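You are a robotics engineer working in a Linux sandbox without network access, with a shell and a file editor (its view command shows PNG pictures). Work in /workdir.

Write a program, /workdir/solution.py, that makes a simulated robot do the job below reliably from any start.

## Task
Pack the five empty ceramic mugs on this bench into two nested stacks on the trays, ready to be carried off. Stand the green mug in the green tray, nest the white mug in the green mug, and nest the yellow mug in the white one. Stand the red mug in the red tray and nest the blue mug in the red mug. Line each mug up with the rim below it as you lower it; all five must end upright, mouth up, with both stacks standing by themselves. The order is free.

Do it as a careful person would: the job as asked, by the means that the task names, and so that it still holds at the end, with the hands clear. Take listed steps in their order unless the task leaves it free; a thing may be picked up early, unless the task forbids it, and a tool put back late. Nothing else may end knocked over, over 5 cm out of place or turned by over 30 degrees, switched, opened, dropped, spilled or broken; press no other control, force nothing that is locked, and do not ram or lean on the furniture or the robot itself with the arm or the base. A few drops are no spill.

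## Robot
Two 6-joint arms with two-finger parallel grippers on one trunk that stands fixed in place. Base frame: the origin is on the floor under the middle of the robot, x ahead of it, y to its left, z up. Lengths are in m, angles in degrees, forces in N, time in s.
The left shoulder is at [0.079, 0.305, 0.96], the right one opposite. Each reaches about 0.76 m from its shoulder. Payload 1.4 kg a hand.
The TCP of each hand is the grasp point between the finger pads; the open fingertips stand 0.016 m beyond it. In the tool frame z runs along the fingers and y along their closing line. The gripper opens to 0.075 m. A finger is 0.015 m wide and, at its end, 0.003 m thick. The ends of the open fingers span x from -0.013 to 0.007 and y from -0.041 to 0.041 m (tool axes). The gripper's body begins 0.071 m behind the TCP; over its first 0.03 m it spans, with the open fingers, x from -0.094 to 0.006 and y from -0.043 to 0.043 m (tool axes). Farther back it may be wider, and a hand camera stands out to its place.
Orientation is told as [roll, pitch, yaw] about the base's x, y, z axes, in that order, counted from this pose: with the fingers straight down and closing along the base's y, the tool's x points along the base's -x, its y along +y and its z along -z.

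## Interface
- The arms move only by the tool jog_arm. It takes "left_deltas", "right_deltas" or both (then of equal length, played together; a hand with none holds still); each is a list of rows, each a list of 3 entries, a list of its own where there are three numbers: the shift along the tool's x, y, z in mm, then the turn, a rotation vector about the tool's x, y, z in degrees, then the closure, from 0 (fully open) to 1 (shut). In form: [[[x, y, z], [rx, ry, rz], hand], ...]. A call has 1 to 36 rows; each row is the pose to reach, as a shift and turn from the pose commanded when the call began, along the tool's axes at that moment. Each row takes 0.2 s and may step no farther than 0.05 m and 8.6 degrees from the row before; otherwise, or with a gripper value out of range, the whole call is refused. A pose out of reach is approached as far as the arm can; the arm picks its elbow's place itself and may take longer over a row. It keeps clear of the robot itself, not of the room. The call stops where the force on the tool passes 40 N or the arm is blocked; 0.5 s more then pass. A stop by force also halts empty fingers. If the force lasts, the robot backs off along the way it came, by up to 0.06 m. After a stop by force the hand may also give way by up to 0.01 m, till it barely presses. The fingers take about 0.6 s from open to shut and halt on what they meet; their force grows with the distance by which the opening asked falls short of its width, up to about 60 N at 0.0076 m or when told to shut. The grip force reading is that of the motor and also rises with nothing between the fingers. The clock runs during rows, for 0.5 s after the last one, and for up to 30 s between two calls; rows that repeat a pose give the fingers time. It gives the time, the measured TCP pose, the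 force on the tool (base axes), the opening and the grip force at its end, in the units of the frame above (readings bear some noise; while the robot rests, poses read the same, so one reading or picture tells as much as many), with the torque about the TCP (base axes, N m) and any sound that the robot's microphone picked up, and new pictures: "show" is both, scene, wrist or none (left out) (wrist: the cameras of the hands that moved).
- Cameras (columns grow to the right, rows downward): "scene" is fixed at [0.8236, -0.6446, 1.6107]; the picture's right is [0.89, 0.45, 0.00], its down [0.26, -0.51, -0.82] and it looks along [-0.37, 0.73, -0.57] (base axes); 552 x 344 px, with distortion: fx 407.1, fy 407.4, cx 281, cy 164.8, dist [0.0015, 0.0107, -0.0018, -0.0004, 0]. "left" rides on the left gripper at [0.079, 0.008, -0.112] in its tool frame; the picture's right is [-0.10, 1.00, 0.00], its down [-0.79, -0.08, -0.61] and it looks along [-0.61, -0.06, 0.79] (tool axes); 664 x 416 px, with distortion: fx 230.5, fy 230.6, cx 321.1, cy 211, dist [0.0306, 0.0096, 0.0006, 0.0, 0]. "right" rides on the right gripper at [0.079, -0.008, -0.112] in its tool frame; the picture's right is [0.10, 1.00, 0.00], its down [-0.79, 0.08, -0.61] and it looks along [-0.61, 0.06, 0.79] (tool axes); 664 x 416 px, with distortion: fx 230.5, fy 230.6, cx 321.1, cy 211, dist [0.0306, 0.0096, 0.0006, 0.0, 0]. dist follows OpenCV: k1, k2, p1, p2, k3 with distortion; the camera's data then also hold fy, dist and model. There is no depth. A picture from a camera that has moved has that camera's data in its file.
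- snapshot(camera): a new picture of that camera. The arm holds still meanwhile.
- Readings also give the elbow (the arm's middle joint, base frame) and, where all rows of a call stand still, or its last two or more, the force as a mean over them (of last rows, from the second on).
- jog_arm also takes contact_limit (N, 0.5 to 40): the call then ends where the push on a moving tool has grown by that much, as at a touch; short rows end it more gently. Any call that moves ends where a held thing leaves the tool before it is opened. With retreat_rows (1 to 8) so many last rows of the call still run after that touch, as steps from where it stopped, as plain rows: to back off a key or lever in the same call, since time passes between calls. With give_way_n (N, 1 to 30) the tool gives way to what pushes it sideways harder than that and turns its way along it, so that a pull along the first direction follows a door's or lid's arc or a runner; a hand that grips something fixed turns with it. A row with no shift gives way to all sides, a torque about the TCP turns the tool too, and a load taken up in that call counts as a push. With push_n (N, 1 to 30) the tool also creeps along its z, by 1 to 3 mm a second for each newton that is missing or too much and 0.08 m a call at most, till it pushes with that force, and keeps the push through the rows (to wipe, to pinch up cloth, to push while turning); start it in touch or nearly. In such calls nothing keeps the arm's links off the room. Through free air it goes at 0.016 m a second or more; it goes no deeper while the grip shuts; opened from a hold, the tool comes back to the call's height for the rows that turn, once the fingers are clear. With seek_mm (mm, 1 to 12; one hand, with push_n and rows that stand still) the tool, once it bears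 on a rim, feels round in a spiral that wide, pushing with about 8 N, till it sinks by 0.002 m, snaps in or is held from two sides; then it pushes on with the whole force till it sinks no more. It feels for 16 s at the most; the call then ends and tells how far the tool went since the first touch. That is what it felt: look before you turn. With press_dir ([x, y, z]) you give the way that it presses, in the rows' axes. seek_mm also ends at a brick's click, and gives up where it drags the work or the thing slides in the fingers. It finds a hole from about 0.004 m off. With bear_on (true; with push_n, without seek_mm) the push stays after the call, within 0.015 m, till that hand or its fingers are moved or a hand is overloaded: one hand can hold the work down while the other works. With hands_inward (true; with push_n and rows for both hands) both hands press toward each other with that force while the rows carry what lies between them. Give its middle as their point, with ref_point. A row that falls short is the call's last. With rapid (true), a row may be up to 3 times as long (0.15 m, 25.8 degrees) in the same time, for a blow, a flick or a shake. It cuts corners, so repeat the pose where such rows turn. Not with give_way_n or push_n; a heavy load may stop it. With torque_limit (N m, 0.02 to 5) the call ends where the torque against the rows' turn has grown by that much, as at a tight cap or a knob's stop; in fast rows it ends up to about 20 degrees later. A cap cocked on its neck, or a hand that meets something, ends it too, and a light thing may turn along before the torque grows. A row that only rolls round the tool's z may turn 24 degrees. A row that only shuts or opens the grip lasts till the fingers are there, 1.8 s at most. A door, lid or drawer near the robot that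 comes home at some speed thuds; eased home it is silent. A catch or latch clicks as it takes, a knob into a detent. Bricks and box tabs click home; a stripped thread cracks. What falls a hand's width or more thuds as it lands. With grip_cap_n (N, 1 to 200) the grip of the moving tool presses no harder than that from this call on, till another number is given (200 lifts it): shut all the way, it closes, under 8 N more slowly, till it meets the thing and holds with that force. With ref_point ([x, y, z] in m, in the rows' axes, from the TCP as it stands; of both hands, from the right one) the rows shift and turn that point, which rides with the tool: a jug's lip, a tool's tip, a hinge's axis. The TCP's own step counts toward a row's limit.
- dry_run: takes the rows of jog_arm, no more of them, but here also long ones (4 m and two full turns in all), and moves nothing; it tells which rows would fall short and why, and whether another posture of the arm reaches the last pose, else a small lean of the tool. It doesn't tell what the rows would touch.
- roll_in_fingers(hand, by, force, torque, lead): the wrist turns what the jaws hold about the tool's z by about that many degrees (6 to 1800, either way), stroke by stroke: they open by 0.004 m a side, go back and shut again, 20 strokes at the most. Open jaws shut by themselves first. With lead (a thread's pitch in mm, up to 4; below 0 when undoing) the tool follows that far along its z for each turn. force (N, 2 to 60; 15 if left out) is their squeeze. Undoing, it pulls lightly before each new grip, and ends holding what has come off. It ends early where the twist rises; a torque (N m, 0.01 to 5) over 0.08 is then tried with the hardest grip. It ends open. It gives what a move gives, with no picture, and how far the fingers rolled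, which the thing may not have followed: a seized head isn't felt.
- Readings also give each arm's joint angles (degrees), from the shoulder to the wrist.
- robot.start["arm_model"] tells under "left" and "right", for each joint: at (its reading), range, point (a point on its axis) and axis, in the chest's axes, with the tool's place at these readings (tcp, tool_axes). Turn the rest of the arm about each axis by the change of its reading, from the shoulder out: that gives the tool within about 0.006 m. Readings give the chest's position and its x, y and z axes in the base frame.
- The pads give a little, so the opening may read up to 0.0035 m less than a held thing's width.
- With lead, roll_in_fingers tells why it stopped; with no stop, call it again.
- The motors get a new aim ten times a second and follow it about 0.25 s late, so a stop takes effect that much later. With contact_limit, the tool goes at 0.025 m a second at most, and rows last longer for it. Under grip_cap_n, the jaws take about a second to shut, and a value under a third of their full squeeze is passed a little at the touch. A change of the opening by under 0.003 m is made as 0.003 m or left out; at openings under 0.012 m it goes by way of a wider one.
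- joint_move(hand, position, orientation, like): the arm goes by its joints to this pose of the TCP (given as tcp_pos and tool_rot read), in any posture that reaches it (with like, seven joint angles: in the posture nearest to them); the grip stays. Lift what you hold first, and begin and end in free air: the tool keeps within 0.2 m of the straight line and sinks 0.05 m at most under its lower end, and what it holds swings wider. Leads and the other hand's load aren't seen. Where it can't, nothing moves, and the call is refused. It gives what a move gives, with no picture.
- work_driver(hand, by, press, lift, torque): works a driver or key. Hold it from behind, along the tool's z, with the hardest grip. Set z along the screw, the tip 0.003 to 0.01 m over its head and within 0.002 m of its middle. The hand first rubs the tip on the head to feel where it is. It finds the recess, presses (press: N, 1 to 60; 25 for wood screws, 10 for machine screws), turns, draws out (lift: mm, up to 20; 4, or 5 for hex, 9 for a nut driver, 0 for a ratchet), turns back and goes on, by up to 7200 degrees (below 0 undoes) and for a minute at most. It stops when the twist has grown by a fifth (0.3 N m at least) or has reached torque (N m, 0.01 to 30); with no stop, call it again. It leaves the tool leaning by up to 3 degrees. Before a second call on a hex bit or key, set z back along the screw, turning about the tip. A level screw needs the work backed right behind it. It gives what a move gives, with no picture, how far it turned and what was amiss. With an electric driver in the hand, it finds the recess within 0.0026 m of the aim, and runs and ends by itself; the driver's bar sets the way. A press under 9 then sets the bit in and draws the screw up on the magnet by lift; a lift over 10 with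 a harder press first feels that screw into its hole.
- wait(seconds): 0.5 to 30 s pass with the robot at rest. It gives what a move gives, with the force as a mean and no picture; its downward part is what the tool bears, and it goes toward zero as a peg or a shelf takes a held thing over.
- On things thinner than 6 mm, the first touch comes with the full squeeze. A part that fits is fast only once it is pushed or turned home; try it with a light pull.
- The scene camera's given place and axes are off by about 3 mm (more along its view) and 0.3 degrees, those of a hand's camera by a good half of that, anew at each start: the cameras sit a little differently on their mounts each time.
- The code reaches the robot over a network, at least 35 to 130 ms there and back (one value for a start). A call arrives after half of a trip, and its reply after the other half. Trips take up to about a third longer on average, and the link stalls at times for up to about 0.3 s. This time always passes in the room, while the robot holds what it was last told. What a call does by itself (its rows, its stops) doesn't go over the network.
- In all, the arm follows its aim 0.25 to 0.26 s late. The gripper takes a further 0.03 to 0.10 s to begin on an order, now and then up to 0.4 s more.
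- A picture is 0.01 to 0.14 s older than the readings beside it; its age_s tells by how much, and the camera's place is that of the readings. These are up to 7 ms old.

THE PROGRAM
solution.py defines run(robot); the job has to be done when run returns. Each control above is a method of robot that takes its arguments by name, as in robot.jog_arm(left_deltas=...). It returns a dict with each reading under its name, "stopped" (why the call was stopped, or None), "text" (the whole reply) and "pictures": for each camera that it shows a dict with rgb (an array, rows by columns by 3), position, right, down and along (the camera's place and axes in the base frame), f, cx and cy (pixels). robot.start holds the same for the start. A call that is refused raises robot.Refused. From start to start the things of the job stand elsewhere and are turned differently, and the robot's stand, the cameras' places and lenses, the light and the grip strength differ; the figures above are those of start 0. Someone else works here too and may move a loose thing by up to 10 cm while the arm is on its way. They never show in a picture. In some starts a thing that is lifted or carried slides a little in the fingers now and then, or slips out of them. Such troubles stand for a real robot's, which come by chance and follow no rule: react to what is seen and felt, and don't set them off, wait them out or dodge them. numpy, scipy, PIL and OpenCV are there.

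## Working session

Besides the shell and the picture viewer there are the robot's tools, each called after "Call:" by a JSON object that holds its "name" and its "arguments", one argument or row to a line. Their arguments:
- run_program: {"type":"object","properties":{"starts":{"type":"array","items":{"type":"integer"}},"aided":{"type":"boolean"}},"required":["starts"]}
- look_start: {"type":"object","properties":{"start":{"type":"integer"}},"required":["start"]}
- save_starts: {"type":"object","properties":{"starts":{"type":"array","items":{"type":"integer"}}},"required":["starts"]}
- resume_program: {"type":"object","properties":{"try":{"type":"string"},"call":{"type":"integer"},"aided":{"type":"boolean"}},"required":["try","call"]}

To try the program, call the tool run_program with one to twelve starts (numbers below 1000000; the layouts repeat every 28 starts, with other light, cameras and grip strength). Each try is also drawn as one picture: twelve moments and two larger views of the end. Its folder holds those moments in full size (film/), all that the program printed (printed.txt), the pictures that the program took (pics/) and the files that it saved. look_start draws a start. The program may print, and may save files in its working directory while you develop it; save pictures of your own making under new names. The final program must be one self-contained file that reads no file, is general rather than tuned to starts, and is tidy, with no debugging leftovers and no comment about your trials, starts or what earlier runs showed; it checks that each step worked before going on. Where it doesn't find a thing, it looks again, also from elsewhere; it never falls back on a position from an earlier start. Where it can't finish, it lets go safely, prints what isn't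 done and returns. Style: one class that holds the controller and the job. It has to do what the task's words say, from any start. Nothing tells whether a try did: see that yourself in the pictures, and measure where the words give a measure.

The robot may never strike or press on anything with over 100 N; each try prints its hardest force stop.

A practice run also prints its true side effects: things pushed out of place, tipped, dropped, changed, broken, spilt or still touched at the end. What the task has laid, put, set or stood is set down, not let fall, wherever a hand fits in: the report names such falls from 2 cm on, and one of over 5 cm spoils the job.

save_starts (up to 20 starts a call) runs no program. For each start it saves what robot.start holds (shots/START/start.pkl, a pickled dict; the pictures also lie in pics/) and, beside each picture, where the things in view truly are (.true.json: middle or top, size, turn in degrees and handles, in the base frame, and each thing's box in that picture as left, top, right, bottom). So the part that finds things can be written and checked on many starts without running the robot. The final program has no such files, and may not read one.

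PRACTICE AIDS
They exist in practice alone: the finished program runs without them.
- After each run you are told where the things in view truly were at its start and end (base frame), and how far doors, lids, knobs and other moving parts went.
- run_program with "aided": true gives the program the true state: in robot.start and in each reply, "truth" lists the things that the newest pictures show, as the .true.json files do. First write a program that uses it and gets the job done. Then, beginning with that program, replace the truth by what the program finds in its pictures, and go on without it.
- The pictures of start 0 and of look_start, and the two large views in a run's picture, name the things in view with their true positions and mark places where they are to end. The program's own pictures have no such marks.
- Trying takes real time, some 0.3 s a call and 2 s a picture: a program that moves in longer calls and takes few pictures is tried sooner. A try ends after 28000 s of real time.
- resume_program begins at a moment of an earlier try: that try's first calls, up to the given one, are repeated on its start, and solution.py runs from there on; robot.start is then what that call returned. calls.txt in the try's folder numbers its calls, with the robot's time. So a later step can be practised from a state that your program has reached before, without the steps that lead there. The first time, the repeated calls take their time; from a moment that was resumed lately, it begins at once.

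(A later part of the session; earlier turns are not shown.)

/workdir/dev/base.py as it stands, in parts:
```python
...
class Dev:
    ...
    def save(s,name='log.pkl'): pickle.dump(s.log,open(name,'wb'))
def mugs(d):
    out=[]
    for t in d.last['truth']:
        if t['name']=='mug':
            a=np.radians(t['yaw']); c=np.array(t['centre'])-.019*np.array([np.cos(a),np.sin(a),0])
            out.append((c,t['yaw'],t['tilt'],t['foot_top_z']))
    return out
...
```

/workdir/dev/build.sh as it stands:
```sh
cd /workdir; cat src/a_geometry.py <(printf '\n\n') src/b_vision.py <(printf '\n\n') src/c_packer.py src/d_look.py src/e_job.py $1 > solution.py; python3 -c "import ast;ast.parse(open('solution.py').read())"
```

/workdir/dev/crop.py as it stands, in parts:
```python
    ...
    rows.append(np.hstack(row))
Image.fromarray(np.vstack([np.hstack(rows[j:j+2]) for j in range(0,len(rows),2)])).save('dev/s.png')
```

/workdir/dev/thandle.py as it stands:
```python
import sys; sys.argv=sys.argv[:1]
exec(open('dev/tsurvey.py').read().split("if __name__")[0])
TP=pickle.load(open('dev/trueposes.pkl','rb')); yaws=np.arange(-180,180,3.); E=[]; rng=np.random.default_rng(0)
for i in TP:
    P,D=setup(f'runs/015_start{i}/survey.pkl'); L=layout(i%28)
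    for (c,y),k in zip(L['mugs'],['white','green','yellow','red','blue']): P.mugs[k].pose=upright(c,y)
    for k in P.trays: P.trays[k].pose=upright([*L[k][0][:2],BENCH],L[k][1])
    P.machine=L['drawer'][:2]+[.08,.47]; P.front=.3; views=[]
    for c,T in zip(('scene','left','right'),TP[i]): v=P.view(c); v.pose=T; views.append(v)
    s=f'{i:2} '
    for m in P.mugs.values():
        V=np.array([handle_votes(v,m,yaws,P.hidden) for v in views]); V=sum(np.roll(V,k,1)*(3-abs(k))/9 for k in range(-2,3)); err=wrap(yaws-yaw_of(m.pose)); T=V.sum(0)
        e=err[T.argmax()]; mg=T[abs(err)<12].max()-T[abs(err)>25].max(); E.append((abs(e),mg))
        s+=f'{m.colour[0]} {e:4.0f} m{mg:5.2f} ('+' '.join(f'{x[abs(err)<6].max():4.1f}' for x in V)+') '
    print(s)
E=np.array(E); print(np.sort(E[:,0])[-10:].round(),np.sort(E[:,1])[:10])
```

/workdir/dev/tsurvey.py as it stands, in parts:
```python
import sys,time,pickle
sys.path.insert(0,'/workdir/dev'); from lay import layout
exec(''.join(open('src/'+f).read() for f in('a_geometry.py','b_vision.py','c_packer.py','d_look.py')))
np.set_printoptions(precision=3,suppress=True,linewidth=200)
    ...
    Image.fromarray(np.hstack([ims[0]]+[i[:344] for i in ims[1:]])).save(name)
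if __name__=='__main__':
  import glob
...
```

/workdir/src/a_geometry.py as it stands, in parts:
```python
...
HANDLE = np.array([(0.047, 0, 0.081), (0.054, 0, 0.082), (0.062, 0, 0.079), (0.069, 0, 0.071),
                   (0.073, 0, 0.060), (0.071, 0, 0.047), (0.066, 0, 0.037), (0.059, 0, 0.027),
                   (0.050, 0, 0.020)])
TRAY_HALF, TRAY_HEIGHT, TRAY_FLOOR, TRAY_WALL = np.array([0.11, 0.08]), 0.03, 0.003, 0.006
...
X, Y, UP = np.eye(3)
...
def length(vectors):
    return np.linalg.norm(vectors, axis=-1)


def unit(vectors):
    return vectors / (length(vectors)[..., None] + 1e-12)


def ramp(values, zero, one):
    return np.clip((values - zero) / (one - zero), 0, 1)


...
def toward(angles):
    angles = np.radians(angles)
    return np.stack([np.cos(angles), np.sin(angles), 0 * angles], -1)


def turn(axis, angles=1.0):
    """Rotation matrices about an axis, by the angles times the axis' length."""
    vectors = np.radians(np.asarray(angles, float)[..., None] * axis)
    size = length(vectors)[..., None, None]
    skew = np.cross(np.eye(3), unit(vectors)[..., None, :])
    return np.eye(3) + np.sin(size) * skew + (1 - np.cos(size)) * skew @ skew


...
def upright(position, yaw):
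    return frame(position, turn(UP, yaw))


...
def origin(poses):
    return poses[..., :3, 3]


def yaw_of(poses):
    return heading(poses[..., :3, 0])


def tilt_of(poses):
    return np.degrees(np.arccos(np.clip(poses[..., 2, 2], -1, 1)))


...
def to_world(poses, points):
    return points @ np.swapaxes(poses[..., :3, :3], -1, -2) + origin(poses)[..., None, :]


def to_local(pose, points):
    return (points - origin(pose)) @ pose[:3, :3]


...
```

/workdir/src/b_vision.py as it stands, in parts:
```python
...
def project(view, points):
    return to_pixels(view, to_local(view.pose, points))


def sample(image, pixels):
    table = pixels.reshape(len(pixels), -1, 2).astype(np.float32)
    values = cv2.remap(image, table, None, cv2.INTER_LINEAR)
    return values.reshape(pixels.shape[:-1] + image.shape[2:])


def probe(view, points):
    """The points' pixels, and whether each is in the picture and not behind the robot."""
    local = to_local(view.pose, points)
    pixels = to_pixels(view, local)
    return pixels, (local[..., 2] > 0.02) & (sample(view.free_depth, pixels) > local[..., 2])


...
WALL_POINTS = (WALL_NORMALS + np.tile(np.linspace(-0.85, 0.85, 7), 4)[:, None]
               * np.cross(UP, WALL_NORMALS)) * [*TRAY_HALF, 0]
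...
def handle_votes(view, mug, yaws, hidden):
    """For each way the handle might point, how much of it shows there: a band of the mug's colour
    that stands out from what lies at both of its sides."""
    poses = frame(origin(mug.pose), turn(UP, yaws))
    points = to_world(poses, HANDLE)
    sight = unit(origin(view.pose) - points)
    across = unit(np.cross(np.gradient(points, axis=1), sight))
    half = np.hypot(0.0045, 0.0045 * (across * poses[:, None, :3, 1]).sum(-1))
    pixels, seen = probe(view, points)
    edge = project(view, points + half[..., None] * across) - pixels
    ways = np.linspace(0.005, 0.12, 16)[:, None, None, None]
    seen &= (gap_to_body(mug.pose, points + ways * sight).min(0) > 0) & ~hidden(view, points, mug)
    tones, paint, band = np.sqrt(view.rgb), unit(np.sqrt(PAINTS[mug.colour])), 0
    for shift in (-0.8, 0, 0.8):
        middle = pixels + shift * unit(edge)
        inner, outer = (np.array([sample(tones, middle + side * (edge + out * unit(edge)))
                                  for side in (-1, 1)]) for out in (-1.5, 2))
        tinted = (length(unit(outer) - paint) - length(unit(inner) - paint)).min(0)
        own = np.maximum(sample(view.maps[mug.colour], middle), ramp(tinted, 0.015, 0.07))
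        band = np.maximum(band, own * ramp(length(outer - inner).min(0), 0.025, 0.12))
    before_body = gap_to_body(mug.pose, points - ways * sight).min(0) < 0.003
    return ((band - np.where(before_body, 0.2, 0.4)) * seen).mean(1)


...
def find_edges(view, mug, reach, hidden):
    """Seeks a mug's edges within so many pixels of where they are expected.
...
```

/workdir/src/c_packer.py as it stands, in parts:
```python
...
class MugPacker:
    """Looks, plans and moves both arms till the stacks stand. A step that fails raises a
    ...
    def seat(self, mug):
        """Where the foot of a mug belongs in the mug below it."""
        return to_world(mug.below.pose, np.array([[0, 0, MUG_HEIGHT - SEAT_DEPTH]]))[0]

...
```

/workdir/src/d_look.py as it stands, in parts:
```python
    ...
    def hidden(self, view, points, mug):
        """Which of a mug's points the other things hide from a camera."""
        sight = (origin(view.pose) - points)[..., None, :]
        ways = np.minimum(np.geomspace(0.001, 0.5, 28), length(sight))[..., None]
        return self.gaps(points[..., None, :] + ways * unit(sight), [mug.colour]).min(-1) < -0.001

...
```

Call:
{"name": "run_program", "arguments": {
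  "starts": [1,5],
  "aided": true
}}

```text
start 1: the program ran to its end; ended at 228 s after 122 calls; force stops 0; side effects: none; picture: runs/016_start1/film.png
truly, at the start (base frame, m): mug middle [0.463, 0.326, 0.927], turned 110.0 degrees; passed tray top [0.65, 0.192, 0.884], turned 0.0 degrees; mug middle [0.492, 0.468, 0.927], turned -14.0 degrees; mug middle [0.528, 0.052, 0.927], turned 0.0 degrees; mug middle [0.458, -0.215, 0.927], turned 6.0 degrees; repair tray top [0.67, -0.12, 0.883], turned -2.0 degrees; mug middle [0.65, -0.282, 0.927], turned -93.0 degrees; velvet brush middle [0.507, 0.705, 0.896], turned -90.0 degrees; record bench black drawer middle [0.555, -0.175, 0.757], slid to 0.0 (shut 0.0, open 0.34); record bench beige drawer middle [0.555, 0.405, 0.757], slid to 0.0 (shut 0.0, open 0.34); repair tray middle [0.67, -0.12, 0.895], turned -2.0 degrees
truly, at the end (base frame, m): mug middle [0.463, 0.326, 0.927], turned 110.0 degrees; passed tray top [0.65, 0.192, 0.884], turned 0.0 degrees; mug middle [0.492, 0.468, 0.927], turned -14.0 degrees; mug middle [0.528, 0.052, 0.927], turned 0.0 degrees; mug middle [0.465, -0.221, 0.927], turned 0.0 degrees; repair tray top [0.67, -0.12, 0.883], turned -2.0 degrees; mug middle [0.65, -0.282, 0.927], turned -93.0 degrees; record bench black drawer middle [0.555, -0.175, 0.757], slid to 0.0 (shut 0.0, open 0.34); repair tray middle [0.67, -0.12, 0.895], turned -2.0 degrees; record cleaner pump button middle [0.682, 0.325, 1.014], slid to -0.0 (shut 0.0, open 0.003); passed tray middle [0.65, 0.192, 0.896], turned 0.0 degrees; record bench beige drawer middle [0.555, 0.405, 0.757], slid to 0.0 (shut 0.0, open 0.34)
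truly, parts that move: record bench black drawer slides from 0 (shut) to 340 (open) mm: 0 at the start, 0 to 0 on the way, 0 at the end; record bench beige drawer slides from 0 (shut) to 340 (open) mm: 0 at the start, 0 to 0 on the way, 0 at the end; record cleaner pump button slides from 0 (shut) to 3 (open) mm: -0 at the start, -0 to -0 on the way, -0 at the end; record cleaner vacuum switch turns from 0 (shut) to 50 (open) degrees: -0 at the start, -0 to -0 on the way, -0 at the end; velvet lips slides from 0 (shut) to 5 (open) mm: -0 at the start, -0 to -0 on the way, -0 at the end
Traceback (most recent call last):
  File "solution.py", line 1344, in run
    try: MugPacker(Spy(robot)).run()
         ~~~~~~~~~~~~~~~~~~~~~~~~~^^
  File "solution.py", line 1277, in run
    self.advance(waiting[0])
    ~~~~~~~~~~~~^^^^^^^^^^^^
  File "solution.py", line 1306, in g
    try: return f(self,*a,**k)
                ~^^^^^^^^^^^^^
  File "solution.py", line 1256, in advance
    plan = self.approach(mug)
  File "solution.py", line 1136, in approach
    raise RuntimeError('the hand does not get to it')
RuntimeError: the hand does not get to it

start 5: the program ran to its end; ended at 235 s after 158 calls; force stops 0; side effects: mug1 is still touched; picture: runs/016_start5/film.png
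truly, at the start (base frame, m): mug middle [0.553, 0.108, 0.927], turned -78.0 degrees; passed tray top [0.706, 0.14, 0.883], turned -87.0 degrees; mug middle [0.572, 0.351, 0.927], turned -37.0 degrees; mug middle [0.434, -0.018, 0.927], turned -86.0 degrees; mug middle [0.459, -0.168, 0.927], turned -90.0 degrees; repair tray top [0.619, -0.15, 0.883], turned 0.0 degrees; mug middle [0.683, -0.318, 0.927], turned -127.0 degrees; record bench beige drawer middle [0.555, 0.405, 0.757], slid to 0.0 (shut 0.0, open 0.34); record bench black drawer middle [0.555, -0.175, 0.757], slid to 0.0 (shut 0.0, open 0.34); repair tray middle [0.619, -0.15, 0.895], turned 0.0 degrees; record cleaner pump button middle [0.682, 0.325, 1.014], slid to -0.0 (shut 0.0, open 0.003); passed tray middle [0.706, 0.14, 0.895], turned -87.0 degrees
truly, at the end (base frame, m): mug middle [0.553, 0.108, 0.927], turned -78.0 degrees; passed tray top [0.706, 0.14, 0.883], turned -87.0 degrees; mug middle [0.572, 0.351, 0.927], turned -37.0 degrees; mug middle [0.434, -0.018, 0.927], turned -86.0 degrees; mug middle [0.605, -0.157, 0.931], turned -163.0 degrees; repair tray top [0.619, -0.15, 0.883], turned 0.0 degrees; mug middle [0.613, -0.157, 1.036], turned -166.0 degrees; repair tray middle [0.619, -0.15, 0.895], turned 0.0 degrees; record bench black drawer middle [0.555, -0.175, 0.757], slid to 0.0 (shut 0.0, open 0.34); record cleaner vacuum switch middle [0.672, 0.385, 1.022], turned to -0.0 degrees (shut 0.0, open 50.0); record cleaner pump button middle [0.682, 0.325, 1.014], slid to -0.0 (shut 0.0, open 0.003); passed tray middle [0.706, 0.14, 0.895], turned -87.0 degrees; distilled water beaker middle [0.876, 0.025, 0.945], turned 0.0 degrees; velvet lips middle [0.761, 0.325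, 1.034], slid to -0.0 (shut 0.0, open 0.005); record bench beige drawer middle [0.555, 0.405, 0.757], slid to 0.0 (shut 0.0, open 0.34)
truly, parts that move: record bench beige drawer slides from 0 (shut) to 340 (open) mm: 0 at the start, 0 to 0 on the way, 0 at the end; record bench black drawer slides from 0 (shut) to 340 (open) mm: 0 at the start, 0 to 0 on the way, 0 at the end; record cleaner pump button slides from 0 (shut) to 3 (open) mm: -0 at the start, -0 to -0 on the way, -0 at the end; velvet lips slides from 0 (shut) to 5 (open) mm: -0 at the start, -0 to -0 on the way, -0 at the end; record cleaner vacuum switch turns from 0 (shut) to 50 (open) degrees: -0 at the start, -0 to -0 on the way, -0 at the end
)
         ~~~~~~~~~~~~~~~~~~~~~~~~~^^
  File "solution.py", line 1277, in run
    self.advance(waiting[0])
    ~~~~~~~~~~~~^^^^^^^^^^^^
  File "solution.py", line 1306, in g
    try: return f(self,*a,**k)
                ~^^^^^^^^^^^^^
  File "solution.py", line 1265, in advance
    self.nest(arm, yaw_of(goal))
    ~~~~~~~~~^^^^^^^^^^^^^^^^^^^
  File "solution.py", line 1306, in g
    try: return f(self,*a,**k)
                ~^^^^^^^^^^^^^
  File "solution.py", line 1244, in nest
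    raise RuntimeError('it does not sink into the mug below')
RuntimeError: it does not sink into the mug below
```

```bash
cd /workdir; cat runs/016_start1/log.txt | grep -v '^ *File\|^  *[~^a-z].*[()^]$' | cut -c1-170; cat runs/016_start5/log.txt | grep -v '^ *File\|^  *[~^a-z].*[()^]$'| cut -c1-170; ls runs/016_start5/pics | head -8; head -5 runs/016_start5/calls.txt | cut -c1-150; python3 -c "
import pickle; L=pickle.load(open('runs/016_start5/looks.pkl','rb')); n,c,r=L[-1]['reps'][0]; print(n,c,r['pictures'],[t for t in r['truth'] if t['name']=='mug'])"
```

```text
  7 survey#0 16s
  7 advance red
 10  look#1 2s white~22mm/15°
 16  look#2 2s
 16  pick right rim pitch 25 at [ 43.5 -21.5] yaw 9 to [ 43.5 -21.5] yaw -107
 20   look#3 1s red~21mm/2° held w5.0 tilt1.8 z20 e89 pitch26
 23  look#4 1s red~14mm/117° held w5.0 tilt1.7 z31 e89 pitch26
 23  set_down 
 26   lower 
 28   let_go 
 32   look#5 2s red~1mm/7°
 32 advance red
 35  look#6 2s green~10mm/6° white~4mm/0° red~3mm/171°
 38  look#7 2s
 42  look#8 2s
 42  pick right rim pitch 25 at [ 43.6 -21.5] yaw 60 to [ 43.6 -21.7] yaw 177
 46   look#9 1s red~23mm/1° held w5.3 tilt0.9 z21 e95 pitch26
 49  look#10 1s green~3mm/0° white~5mm/0° red~14mm/118° held w5.3 tilt1.1 z28 e95 pitch25
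 49  set_down 
 50   lower 
 52   let_go 
 56   look#11 2s red~3mm/165°
 56 advance red
 59  look#12 2s
 63  look#13 2s
 63  pick right rim pitch 25 at [ 43.8 -21.7] yaw 12 to [ 43.8 -21.7] yaw -108
 67   look#14 1s red~27mm/3° blue~1mm/159° held w5.0 tilt3.0 z26 e80 pitch26
 71  look#15 1s red~11mm/120° blue~0mm/159° held w5.0 tilt1.2 z20 e86 pitch26
 71  set_down 
 74   lower 
 76   let_go 
 80   look#16 2s red~4mm/162°
 80 advance red
 83  look#17 2s
 86  look#18 2s
 86  pick right rim pitch 25 at [ 44.3 -22. ] yaw 57 to [ 44.2 -21.8] yaw 162
 90   look#19 2s red~26mm/1° held w5.9 tilt1.3 z25 e103 pitch25
 93  look#20 1s red~9mm/106° held w5.9 tilt1.4 z28 e98 pitch25
 93  set_down 
 95   lower 
 97   let_go 
101   look#21 1s red~1mm/162°
101 advance red
104  look#22 1s red~0mm/60°
107  look#23 2s red~1mm/60°
110  look#24 2s red~2mm/60°
113  look#25 1s red~2mm/60°
116  look#26 1s
120  look#27 1s red~0mm/54°
     ! advance the hand does not get to it
Traceback (most recent call last):
RuntimeError: the hand does not get to it

end 122 227.9 291s
  7 survey#0 17s
  7 advance red
 10  look#1 2s red~59mm/18°
 13  look#2 1s red~0mm/18°
 16  look#3 2s
 20  look#4 2s white~0mm/66°
 20  pick right rim pitch 25 at [ 45.4 -20.8] yaw -90 to [ 44.2 -22.4] yaw -169
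 24   look#5 2s red~25mm/2° held w5.8 tilt2.0 z24 e72 pitch26
 27  look#6 1s white~0mm/63° red~17mm/79° held w5.8 tilt1.6 z19 e73 pitch26
 27  set_down 
 28   lower 
 30   let_go 
 34   look#7 1s white~0mm/63° red~2mm/5°
 34 advance red
 37  look#8 1s white~0mm/66°
 41  look#9 1s white~0mm/66°
 41  pick right handle pitch 55 at [ 44.5 -22.3] yaw -171 to [ 61.9 -15.2] yaw -165
 45   look#10 2s red~18mm/4° held w13.9 tilt3.9 z17 e54 pitch54
 48  look#11 1s red~185mm/12° held w13.9 tilt2.1 z36 e65 pitch53
 48  set_down 
 52   lower 
 54   let_go 
 58   look#12 2s
 58 advance blue
 61  look#13 1s white~0mm/66°
 65  look#14 1s white~0mm/66°
 69  pick right handle pitch 65 at [ 69.3 -30.4] yaw -129 to [ 62.1 -15.1] yaw -165
 73   look#15 1s blue~21mm/2° held w13.9 tilt2.1 z19 e49 pitch66
 76  look#16 1s blue~211mm/37° held w13.9 tilt8.1 z155 e50 pitch61
 79  look#17 1s blue~26mm/14° held w13.9 tilt5.5 z131 e88 pitch67 blue-seat [-6.3 -2.  37.2] t5.5
 79  nest 
 82   look#18 1s white~0mm/63° blue~18mm/7° held w13.9 tilt3.0 z118 e56 pitch67 blue-seat [-1.4  8.2 23.9] t3.0
 85   look#19 1s blue~18mm/5° held w13.9 tilt2.3 z103 e78 pitch68 blue-seat [ 1.4 -2.6  9.1] t2.3
 88   look#20 1s blue~5mm/2° held w13.9 tilt0.3 z99 e64 pitch68 blue-seat [-0.5 -0.3  4.8] t0.3
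 88   lower 
 92   look#21 1s blue~11mm/6° held w13.9 tilt6.1 z95 e52 pitch74 blue-seat [-9.2 -4.8  0.6] t6.1
 95   look#22 1s blue~14mm/3° held w13.9 tilt3.5 z108 e75 pitch70 blue-seat [-4.7 -2.6 13.8] t3.5
 98   look#23 1s blue~15mm/5° held w13.9 tilt1.8 z120 e82 pitch69 blue-seat [ 1.   4.5 26.1] t1.8
101   look#24 1s blue~18mm/1° held w13.9 tilt0.6 z103 e78 pitch69 blue-seat [1.4 0.1 8.7] t0.6
104   look#25 1s blue~3mm/1° held w13.9 tilt0.3 z102 e76 pitch69 blue-seat [-1.3  1.3  7.5] t0.3
107   look#26 1s held w13.9 tilt0.0 z103 e74 pitch69 blue-seat [-0.1 -0.5  9.2] t0.0
107   lower 
111   look#27 1s blue~12mm/6° held w13.9 tilt5.9 z95 e59 pitch75 blue-seat [-8.  -4.7  0.5] t5.9
114   look#28 2s blue~11mm/2° held w13.9 tilt6.7 z106 e64 pitch74 blue-seat [-9.1 -4.4 11.8] t6.7
117   look#29 1s yellow~0mm/99° blue~20mm/9° held w13.9 tilt2.0 z121 e65 pitch73 blue-seat [-0.1  5.1 26.8] t2.0
120   look#30 1s blue~19mm/1° held w13.9 tilt2.2 z102 e68 pitch70 blue-seat [0.  0.9 8. ] t2.2
123   look#31 1s held w13.9 tilt1.0 z101 e68 pitch70 blue-seat [-1.3  0.2  7.4] t1.0
123   lower 
127   look#32 1s blue~11mm/7° held w13.9 tilt5.6 z94 e54 pitch76 blue-seat [-9.  -4.4  0.4] t5.6
130   look#33 1s blue~10mm/3° held w13.9 tilt8.4 z104 e59 pitch77 blue-seat [-11.7  -6.1   9.7] t8.4
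133   look#34 1s yellow~0mm/9° blue~20mm/8° held w13.9 tilt6.2 z113 e38 pitch82 blue-seat [-7.5 10.7 18.7] t6.2
136   look#35 1s yellow~0mm/90° blue~21mm/8° held w13.9 tilt1.4 z104 e49 pitch81 blue-seat [ 8.1 -0.3  9.7] t1.4
139   look#36 2s blue~8mm/2° held w13.9 tilt2.5 z97 e39 pitch79 blue-seat [ 4.9 -3.   2.5] t2.5
142   look#37 1s blue~11mm/3° held w13.9 tilt0.8 z106 e59 pitch79 blue-seat [ 0.  -1.1 12.4] t0.8
145   look#38 1s blue~13mm/8° held w13.9 tilt6.8 z100 e37 pitch84 blue-seat [-7.9  6.4  6.1] t6.8
148   look#39 1s blue~15mm/8° held w13.9 tilt1.3 z103 e48 pitch84 blue-seat [5.  0.  8.8] t1.3
151   look#40 1s blue~8mm/8° held w13.9 tilt7.5 z104 e73 pitch76 blue-seat [13.1 -2.1  9.6] t7.5
151   lower 
155   look#41 1s yellow~0mm/30° blue~12mm/5° held w13.9 tilt5.6 z94 e53 pitch81 blue-seat [ 7.6 -5.5 -0. ] t5.6
158   look#42 1s blue~12mm/1° held w13.9 tilt5.0 z106 e60 pitch79 blue-seat [ 9.  -4.9 11.7] t5.0
      ! nest it does not sink into the mug below
     ! advance it does not sink into the mug below
Traceback (most recent call last):
RuntimeError: it does not sink into the mug below

end 158 None 405s
000_left.json
000_left.png
000_right.json
000_right.png
000_scene.json
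000_scene.png
006_scene.json
006_scene.png
1 1.7 s jog_arm
2 3.3 s jog_arm
3 5.3 s jog_arm
4 7.3 s jog_arm
5 7.4 s snapshot
157 scene {'scene': {'position': array([ 0.6091, -0.6224,  1.7161]), 'right': array([0.95  , 0.3121, 0.    ]), 'down': array([ 0.2368, -0.7208, -0.6515]), 'along': array([-0.2033,  0.6189, -0.7587]), 'f': 309.8, 'cx': 281.0, 'cy': 164.8, 'fy': 310.0, 'dist': array([ 0.0015,  0.0107, -0.0018, -0.0004,  0.    ]), 'model': 'radial', 'age_s': 0.046}} [{'name': 'mug', 'centre': [0.553, 0.108, 0.927], 'size': [0.116, 0.078, 0.095], 'yaw': -78.0, 'tilt': 0, 'foot_top_z': [0.88, 0.975], 'handles': [[0.564, 0.056, 0.935]]}, {'name': 'mug', 'centre': [0.572, 0.351, 0.927], 'size': [0.116, 0.078, 0.095], 'yaw': -37.0, 'tilt': 0, 'foot_top_z': [0.88, 0.975], 'handles': [[0.615, 0.319, 0.935]]}, {'name': 'mug', 'centre': [0.434, -0.018, 0.927], 'size': [0.116, 0.078, 0.095], 'yaw': -86.0, 'tilt': 0, 'foot_top_z': [0.88, 0.975], 'handles': [[0.438, -0.071, 0.935]]}, {'name': 'mug', 'centre': [0.605, -0.157, 0.931], 'size': [0.116, 0.078, 0.095], 'yaw': -163.0, 'tilt': 0, 'foot_top_z': [0.884, 0.979], 'handles': [[0.554, -0.173, 0.939]]}, {'name': 'mug', 'centre': [0.613, -0.157, 1.035], 'size': [0.116, 0.078, 0.095], 'yaw': -166.0, 'tilt': 8, 'foot_top_z': [0.979, 1.092], 'handles': [[0.561, -0.169, 1.037]]}]
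```

```bash
cd /workdir; cat > dev/rp.py <<'EOF'
"""replay of logged looks"""
import sys,time,pickle,glob
from PIL import Image
exec(''.join(open('/workdir/src/'+f).read()+'\n' for f in('a_geometry.py','b_vision.py','c_packer.py','d_look.py','e_job.py')))
np.set_printoptions(precision=1,suppress=True,linewidth=200)
_L={}
def looks(run):
    if run not in _L: _L[run]=pickle.load(open(f'/workdir/runs/{run}/looks.pkl','rb'))
    return _L[run]
class Rb:
    def __init__(s,run,reps): s.run=run; s.reps=list(reps)
    def snapshot(s,camera):
        k=[i for i,r in enumerate(s.reps) if r[1]==camera][0]; n,c,r=s.reps[k]
        if sum(r[1]==camera for r in s.reps)>1: s.reps.pop(k)
        f=glob.glob(f'/workdir/runs/{s.run}/pics/{n+1:03}_{c}.png') or glob.glob(f'/workdir/runs/{s.run}/pics/{n:03}_{c}.png')
        return {**r,'pictures':{c:{**r['pictures'][c],'rgb':np.array(Image.open(f[0]).convert('RGB'))}}}
def state(run,k,which='before'):
    L=looks(run)[k]; P=MugPacker.__new__(MugPacker); vars(P).update(pickle.loads(L[which])); P.robot=Rb(run,L['reps'])
    for t in [*P.mugs.values(),*P.trays.values()]: t.probes=globals()[t.probes]
    return P,L
def replay(run,k,P=None):
    Q,L=state(run,k); P=P or Q; keep=[]; V=P.view
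    def view(*a,**kw): v=V(*a,**kw); keep.append(v); return v
    P.view=view; P.slide=lambda *a,**k:None
    getattr(P,L['name'])(*[P.arms.get(a) or P.mugs.get(a) or a if isinstance(a,str) else a for a in L['args']])
    return P,keep,L
def truth(L):
    out=[]
    for n,c,r in L['reps']:
        for t in r.get('truth',[]):
            if t['name']=='mug' and t not in out: out.append(t)
    return out
def true_of(L,m):
    mid=to_world(m.pose,np.array([[0,0,.0475]]))[0]; T=truth(L)
    if not T: return None,None
    M=[np.array(t['centre'])-.0188*toward(t['yaw']) for t in T]; i=np.argmin([length(x-mid) for x in M]); return M[i],T[i]
def tile(P,v,centre=None,half=.13,size=400,edges=()):
    if centre is None: s=1; M=np.array([[1.,0,0],[0,1,0]]); wh=v.rgb.shape[1::-1]
    else:
        p=project(v,centre); s=size/2/(v.focal[0]*half/max(to_local(v.pose,centre)[2],.1)); up=unit(project(v,centre+.01*UP)-p)
        R=np.array([[-up[1],up[0]],[-up[0],-up[1]]])*s; M=np.c_[R,size/2-R@p]; wh=(size,size)
    im=cv2.warpAffine((v.rgb**.75*255).astype(np.uint8),M,wh,flags=cv2.INTER_CUBIC)
    m=cv2.warpAffine((v.free_depth<9).astype(np.uint8),M,wh); cv2.drawContours(im,cv2.findContours(m,cv2.RETR_LIST,cv2.CHAIN_APPROX_SIMPLE)[0],-1,(0,255,255),1)
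    def dots(px,c,r=1):
        for q in px: cv2.circle(im,tuple(np.clip(M@[*q,1],-9e3,9e3).round().astype(int).tolist()),r if centre is not None else 0,c,-1)
    for g in P.mugs.values():
        if g.pose is None: continue
        dots(project(v,to_world(g.pose,HANDLE)),(255,128,0))
        pts,rates,off,cl=find_edges(v,g,2,P.hidden); px=project(v,pts); good=(cl>.5)&(abs(off)<1)
        dots(px[good],(0,255,0) if g.colour!='green' else (255,255,0)); dots(px[~good],(255,0,255))
    for t in P.trays.values():
        if t.pose is not None: dots(project(v,to_world(t.pose,WALL_POINTS)+TRAY_HEIGHT*UP),(255,255,255))
    return im
def sheet(tiles,cols,name='dev/s.png'):
    H=max(t.shape[0] for t in tiles); W=max(t.shape[1] for t in tiles); tiles=[np.pad(t,((0,H-t.shape[0]),(0,W-t.shape[1]),(0,0))) for t in tiles]; tiles+=[tiles[0]*0]*(-len(tiles)%cols)
    Image.fromarray(np.vstack([np.hstack(tiles[j:j+cols]) for j in range(0,len(tiles),cols)])).save('/workdir/'+name)
if __name__=='__main__':
    # run colour half k k k
    run,col,half=sys.argv[1:4]; tiles=[]
    for k in map(int,sys.argv[4:]):
        P,V,L=replay(run,k)
        for v in V: tiles.append(tile(P,v,None if col=='-' else origin(P.mugs[col].pose)+(.01 if origin(P.mugs[col].pose)[2]>.95 else .05)*UP,float(half))); cv2.putText(tiles[-1],str(k),(4,18),0,.6,(255,255,255),2)
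    sheet(tiles,4 if col!='-' else 2)
EOF
ls runs/016_start5/pics | sed -n '7,16p'; sed -n 5,7p runs/016_start5/calls.txt; python3 dev/rp.py 016_start1 red 0.12 5 6 11 22
```

```text
006_scene.json
006_scene.png
007_left.json
007_left.png
008_right.json
008_right.png
011_scene.json
011_scene.png
012_right.json
012_right.png
5 7.4 s snapshot
6 7.7 s snapshot
7 7.9 s snapshotTraceback (most recent call last):
  File "/workdir/dev/rp.py", line 61, in <module>
    P,V,L=replay(run,k)
          ~~~~~~^^^^^^^
  File "/workdir/dev/rp.py", line 25, in replay
    getattr(P,L['name'])(*[P.arms.get(a) or P.mugs.get(a) or a if isinstance(a,str) else a for a in L['args']])
    ~~~~~~~~~~~~~~~~~~~~^^^^^^^^^^^^^^^^^^^^^^^^^^^^^^^^^^^^^^^^^^^^^^^^^^^^^^^^^^^^^^^^^^^^^^^^^^^^^^^^^^^^^^^
  File "<string>", line 1004, in look
  File "/workdir/dev/rp.py", line 23, in view
    def view(*a,**kw): v=V(*a,**kw); keep.append(v); return v
                         ~^^^^^^^^^
  File "<string>", line 889, in view
  File "/workdir/dev/rp.py", line 16, in snapshot
    return {**r,'pictures':{c:{**r['pictures'][c],'rgb':np.array(Image.open(f[0]).convert('RGB'))}}}
                                                                            ~^^^
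IndexError: list index out of range
```

```bash
cd /workdir; ls runs/016_start1/pics/*.png | xargs -n1 basename | tr '\n' ' '; ls runs/016_start5/pics/*.png | wc -l; du -sh runs/016_start5
```

```text
000_left.png 000_right.png 000_scene.png 006_scene.png 007_left.png 008_right.png 011_scene.png 012_right.png 018_scene.png 019_right.png 023_scene.png 024_right.png 027_scene.png 028_right.png 038_scene.png 039_right.png 042_scene.png 043_right.png 046_scene.png 047_right.png 050_scene.png 051_right.png 054_scene.png 055_right.png 058_scene.png 059_right.png 066_scene.png 067_right.png 069_scene.png 070_right.png 073_scene.png 074_right.png 077_scene.png 078_right.png 082_scene.png 083_right.png 092_scene.png 093_right.png 095_scene.png 096_right.png 098_scene.png 099_right.png 102_scene.png 103_right.png 106_scene.png 107_right.png 115_scene.png 116_right.png 118_scene.png 119_right.png 121_scene.png 122_right.png 124_scene.png 125_right.png 127_scene.png 128_right.png 130_scene.png 131_right.png 134_scene.png 135_right.png 90
39M	runs/016_start5
```

```bash
cd /workdir; python3 - <<'EOF'
p='dev/rp.py'; s=open(p).read()
a=s.index("        f=glob.glob("); b=s.index("        return {**r,")
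s=s[:a]+'''        order=[q[0] for L in looks(s.run) for q in L['reps']]
        f=[x for x in sorted(glob.glob(f'/workdir/runs/{s.run}/pics/*.png'),key=lambda x:int(x.split('/')[-1].split('_')[0])) if '/000_' not in x][order.index(n):]
        assert c in f[0].split('/')[-1]
'''+s[b:]
open(p,'w').write(s)
EOF
python3 dev/rp.py 016_start1 red 0.12 5 6 11 22
```

```text
(no output)
```

View /workdir/dev/s.png

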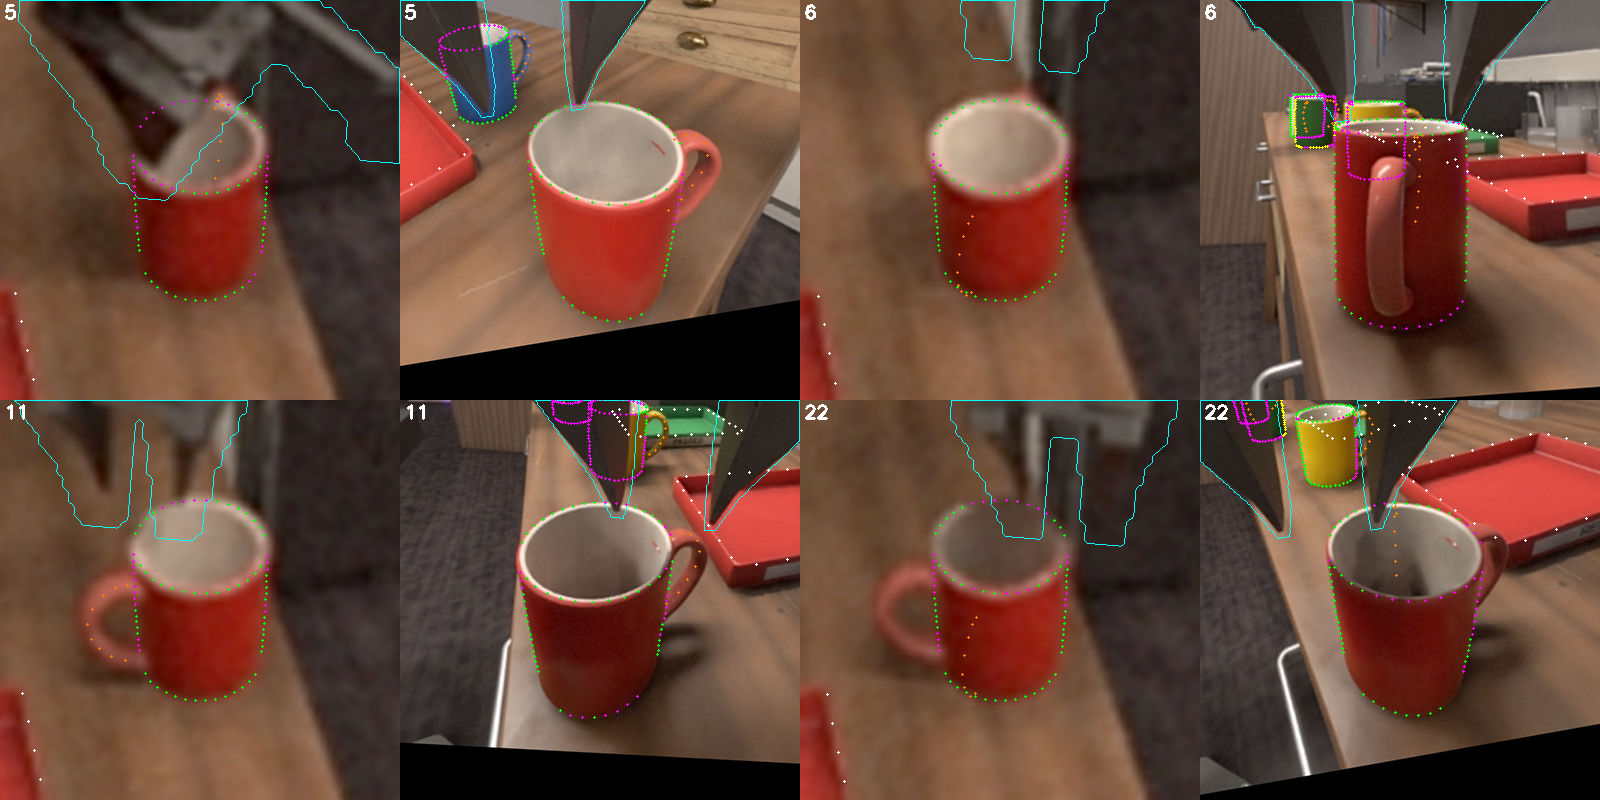

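```bash
cd /workdir; cat > /tmp/d.py <<'EOF'
import sys; sys.argv=sys.argv[:1]; exec(open('dev/rp.py').read().split("if __name__")[0])
np.set_printoptions(precision=2)
for k in(6,22):
    P,V,L=replay('016_start1',k); m=P.mugs['red']; _,t=true_of(L,m); print(k,t['yaw'],yaw_of(m.pose))
    for v in V:
        Y_=t['yaw']+np.arange(-9,10,3.); print(' votes',handle_votes(v,m,Y_,P.hidden),handle_votes(v,m,np.array([yaw_of(m.pose)]),P.hidden))
        poses=upright(origin(m.pose),np.array([t['yaw']])); points=to_world(poses,HANDLE); sight = unit(origin(v.pose) - points)
        across = unit(np.cross(np.gradient(points, axis=1), sight)); half = np.hypot(0.0045, 0.0045 * (across * poses[:, None, :3, 1]).sum(-1))
        pixels, seen = probe(v, points); edge = project(v, points + half[..., None] * across) - pixels
        print('  half px',length(edge)[0],'own',sample(v.maps['red'],pixels)[0],'hid',P.hidden(v,points,m)[0]*1,seen[0]*1)
        for j in(2,4,6): n=int(length(edge)[0,j]+5); print('   ',(sample(np.sqrt(v.rgb),(pixels[0,j]+np.arange(-n,n+1)[:,None]*unit(edge)[0,j])[None])[0,:,1]*100).astype(int))
EOF
python3 /tmp/d.py
```

```text
6 -117.0 56.999999999929706
 votes [ 0.1   0.08  0.08 -0.   -0.07 -0.12 -0.13] [0.66]
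  half px [1.54 1.52 1.27 1.42 1.49 1.49 1.49 1.48 1.48] own [0.   0.   0.14 0.12 0.   0.   0.   0.   0.  ] hid [0 0 0 0 0 0 0 0 0] [1 1 1 1 1 1 1 1 1]
    [40 42 43 43 42 46 55 63 75 71 66 62 59]
    [33 35 29 31 48 64 74 75 74 73 75 77 79]
    [56 66 60 58 59 61 63 65 66 68 70 73 75]
 votes [ 0.25  0.03  0.04  0.41  0.53  0.12 -0.09] [0.]
  half px [ 6.78  8.5   9.18  9.68 10.02  9.96  9.69  9.3   8.67] own [0.9  0.25 1.   1.   1.   1.   1.   1.   1.  ] hid [0 0 0 0 0 0 0 0 0] [1 1 1 1 1 1 1 1 1]
    [23 28 34 36 39 43 46 49 50 52 53 54 55 57 59 62 67 76 78 67 58 57 50 31  7 11 16 16 15]
    [13 22 30 30 29 30 29 29 30 30 31 31 30 30 31 31 31 31 32 33 35 37 40 41 31 17 14 15 13 14 16]
    [12 25 31 30 28 27 27 27 27 26 26 28 29 29 28 28 28 28 27 26 28 30 33 30 17 11 12 14 15]
22 0.0 59.99999999992892
 votes [0.39 0.46 0.49 0.47 0.47 0.5  0.48] [0.56]
  half px [1.39 1.41 1.38 1.29 1.15 1.12 1.17 1.23 1.26] own [0.99 0.98 0.99 0.95 0.7  0.97 1.   1.   1.  ] hid [0 0 0 0 0 0 0 0 0] [1 1 1 1 1 1 1 1 1]
    [38 41 39 38 40 47 49 43 40 40 39 39 40]
    [40 40 37 37 40 43 44 42 45 47 48 47 47]
    [39 41 38 37 37 40 39 33 34 38 39 40 41]
 votes [-0.16 -0.16 -0.12  0.18 -0.09 -0.14 -0.01] [0.]
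  half px [7.96 7.28 5.72 6.69 7.86 8.02 7.96 7.87 7.82] own [0.   1.   1.   1.   1.   1.   1.   0.49 1.  ] hid [0 0 0 0 0 0 0 0 0] [1 1 1 1 1 1 1 1 1]
    [44 44 44 44 44 44 45 47 50 51 50 49 47 45 42 36 30 26 26 29 37]
    [17 17 19 18 21 29 29 26 24 23 23 23 21 19 20 21 24 25 26 29 32 35 40 41 40]
    [57 57 57 55 45 30 26 29 33 36 37 39 39 40 40 41 42 37 31 31 36 49 63 69 70]
```

```bash
cd /workdir; python3 - <<'EOF'
p='src/b_vision.py'; s=open(p).read()
a=s.index("    for shift in (-0.8, 0, 0.8):"); b=s.index("    before_body = ")
s=s[:a]+'''    for shift in (-1, 0, 1):
        middle = pixels + shift * (0.15 * edge + 0.6 * unit(edge))
        inner, outer = (np.array([sample(tones, middle + side * way) for side in (-1, 1)])
                        for way in (0.7 * edge - unit(edge), 1.2 * edge + 1.7 * unit(edge)))
        tinted = (length(unit(outer) - paint) - length(unit(inner) - paint)).min(0)
        own = np.maximum(sample(view.maps[mug.colour], middle), ramp(tinted, 0.015, 0.07))
        alike = ramp(unit(outer - inner).prod(0).sum(-1), 0, 0.6)
        band = np.maximum(band, own * alike * ramp(length(outer - inner).min(0), 0.025, 0.12))
'''+s[b:]
s=s.replace("np.hypot(0.0045, 0.0045 * (across","np.hypot(0.0045, 0.006 * (across").replace("np.where(before_body, 0.2, 0.4)","np.where(before_body, 0.2, 0.3)")
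open(p,'w').write(s)
EOF
python3 /tmp/d.py | grep -v '^  '; python3 dev/thandle.py | tail -1;  python3 dev/rp.py 016_start5 blue 0.12 20 21 26 27; cat > dev/nesterr.py <<'EOF'
import sys; A=sys.argv[1:]; exec(open('dev/rp.py').read().split("if __name__")[0])
for run in A:
  for k,L in enumerate(looks(run)):
    P,_=state(run,k,'after')
    for m in P.mugs.values():
        if m.level and not m.placed and m.pose is not None and length(origin(m.pose)-P.seat(m))<.04:
            a,ta=true_of(L,m); b,tb=true_of(L,m.below); mid=lambda g:to_world(g.pose,np.array([[0,0,.0475]]))[0]
            est=mid(m)-mid(m.below); R=turn(UP,yaw_of(m.pose)+180); f=lambda x:(x-[0,0,.091])@R*1000
            print(run,k,m.colour,'true',f(a-b),'t',ta['tilt'],'est',f(est),f't {tilt_of(m.pose):.1f} err',(est-a+b)@R*1000)
EOF
python3 dev/nesterr.py 016_start5
```

```text
6 -117.0 -116.99999999993862
 votes [ 0.08  0.09  0.01 -0.1  -0.1  -0.1  -0.1 ] [-0.1]
 votes [ 0.59 -0.08  0.04  0.77  0.8   0.11 -0.07] [0.77]
22 0.0 0.0
 votes [0.49 0.56 0.59 0.57 0.57 0.59 0.58] [0.57]
 votes [-0.1   0.05  0.25  0.09  0.22  0.07 -0.1 ] [0.09]
[3. 4. 4. 4. 4. 5. 6. 6. 6. 8.] [0.416 0.437 0.444 0.449 0.465 0.491 0.542 0.557 0.575 0.634]
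016_start5 17 blue true [-1.4  1.5 41. ] t 8 est [-2.3  1.1 37. ] t 5.5 err [-0.9 -0.3 -4. ]
016_start5 18 blue true [ 1.6  4.8 26. ] t 2 est [ 0.9  5.8 23.9] t 3.0 err [-0.7  1.  -2.1]
016_start5 19 blue true [ 1.  -1.2 11. ] t 3 est [ 1.8 -1.3  9. ] t 2.3 err [ 0.8 -0.1 -2. ]
016_start5 20 blue true [-0.7  0.2  6. ] t 1 est [-0.4 -0.   4.8] t 0.3 err [ 0.3 -0.3 -1.2]
016_start5 21 blue true [ 0.3 -0.   1. ] t 1 est [-5.2 -0.9  0.3] t 6.1 err [-5.5 -0.8 -0.7]
016_start5 22 blue true [-1.9 -0.8 16. ] t 2 est [-2.4 -0.9 13.7] t 3.5 err [-0.5 -0.1 -2.3]
016_start5 23 blue true [ 1.4  3.8 27. ] t 2 est [ 0.8  3.4 26. ] t 1.8 err [-0.6 -0.4 -1. ]
016_start5 24 blue true [ 1.2 -0.6 10. ] t 0 est [ 0.9 -0.5  8.7] t 0.6 err [-0.3  0.1 -1.3]
016_start5 25 blue true [-0.2  1.8  9. ] t 1 est [-0.9  1.9  7.5] t 0.3 err [-0.7  0.  -1.5]
016_start5 26 blue true [ 0.3 -0.7 11. ] t 1 est [-0.2 -0.5  9.2] t 0.0 err [-0.5  0.1 -1.8]
016_start5 27 blue true [ 1.2 -0.9 -0. ] t 0 est [-4.3 -1.2  0.3] t 5.9 err [-5.5 -0.3  0.3]
016_start5 28 blue true [-0.9 -1.4 15. ] t 2 est [-4.4 -1.2 11.4] t 6.7 err [-3.5  0.2 -3.6]
016_start5 29 blue true [ 2.6  4.5 28. ] t 5 est [-0.3  4.5 26.8] t 2.0 err [-2.9  0.  -1.2]
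016_start5 30 blue true [ 0.3 -0.3  9. ] t 3 est [-1.3 -0.1  7.9] t 2.2 err [-1.6  0.3 -1.1]
016_start5 31 blue true [ 0.3 -0.   9. ] t 1 est [-1.8 -0.1  7.4] t 1.0 err [-2.1 -0.  -1.6]
016_start5 32 blue true [ 0.3  0.3 -0. ] t 1 est [-5.3 -1.   0.2] t 5.6 err [-5.6 -1.3  0.2]
016_start5 33 blue true [-1.  -0.4 14. ] t 0 est [-6.2 -1.1  9.2] t 8.4 err [-5.3 -0.7 -4.8]
016_start5 34 blue true [ 7.1  5.6 23. ] t 4 est [-1.1  8.2 18.4] t 6.2 err [-8.2  2.6 -4.6]
016_start5 35 blue true [10.9 -3.  11. ] t 8 est [ 6.8 -1.7  9.7] t 1.4 err [-4.1  1.4 -1.3]
016_start5 36 blue true [ 6.1 -1.4  9. ] t 6 est [ 4.2 -2.   2.4] t 2.5 err [-1.9 -0.6 -6.6]
016_start5 37 blue true [ 3.2 -0.5 15. ] t 6 est [-0.5 -0.5 12.4] t 0.8 err [-3.7  0.  -2.6]
016_start5 38 blue true [ 4.7  1.1 10. ] t 4 est [-2.7  3.7  5.8] t 6.8 err [-7.4  2.6 -4.2]
016_start5 39 blue true [11.2 -1.9 11. ] t 8 est [ 5.4 -0.3  8.8] t 1.3 err [-5.7  1.5 -2.2]
016_start5 40 blue true [ 7.1 -1.7 11. ] t 9 est [ 6.3 -3.3  9.2] t 7.5 err [-0.8 -1.6 -1.8]
016_start5 41 blue true [ 6.8 -2.6  1. ] t 9 est [ 3.6 -3.3 -0.3] t 5.6 err [-3.2 -0.6 -1.3]
016_start5 42 blue true [ 7.8 -2.9 13. ] t 8 est [ 5.5 -3.3 11.5] t 5.0 err [-2.3 -0.4 -1.5]
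```

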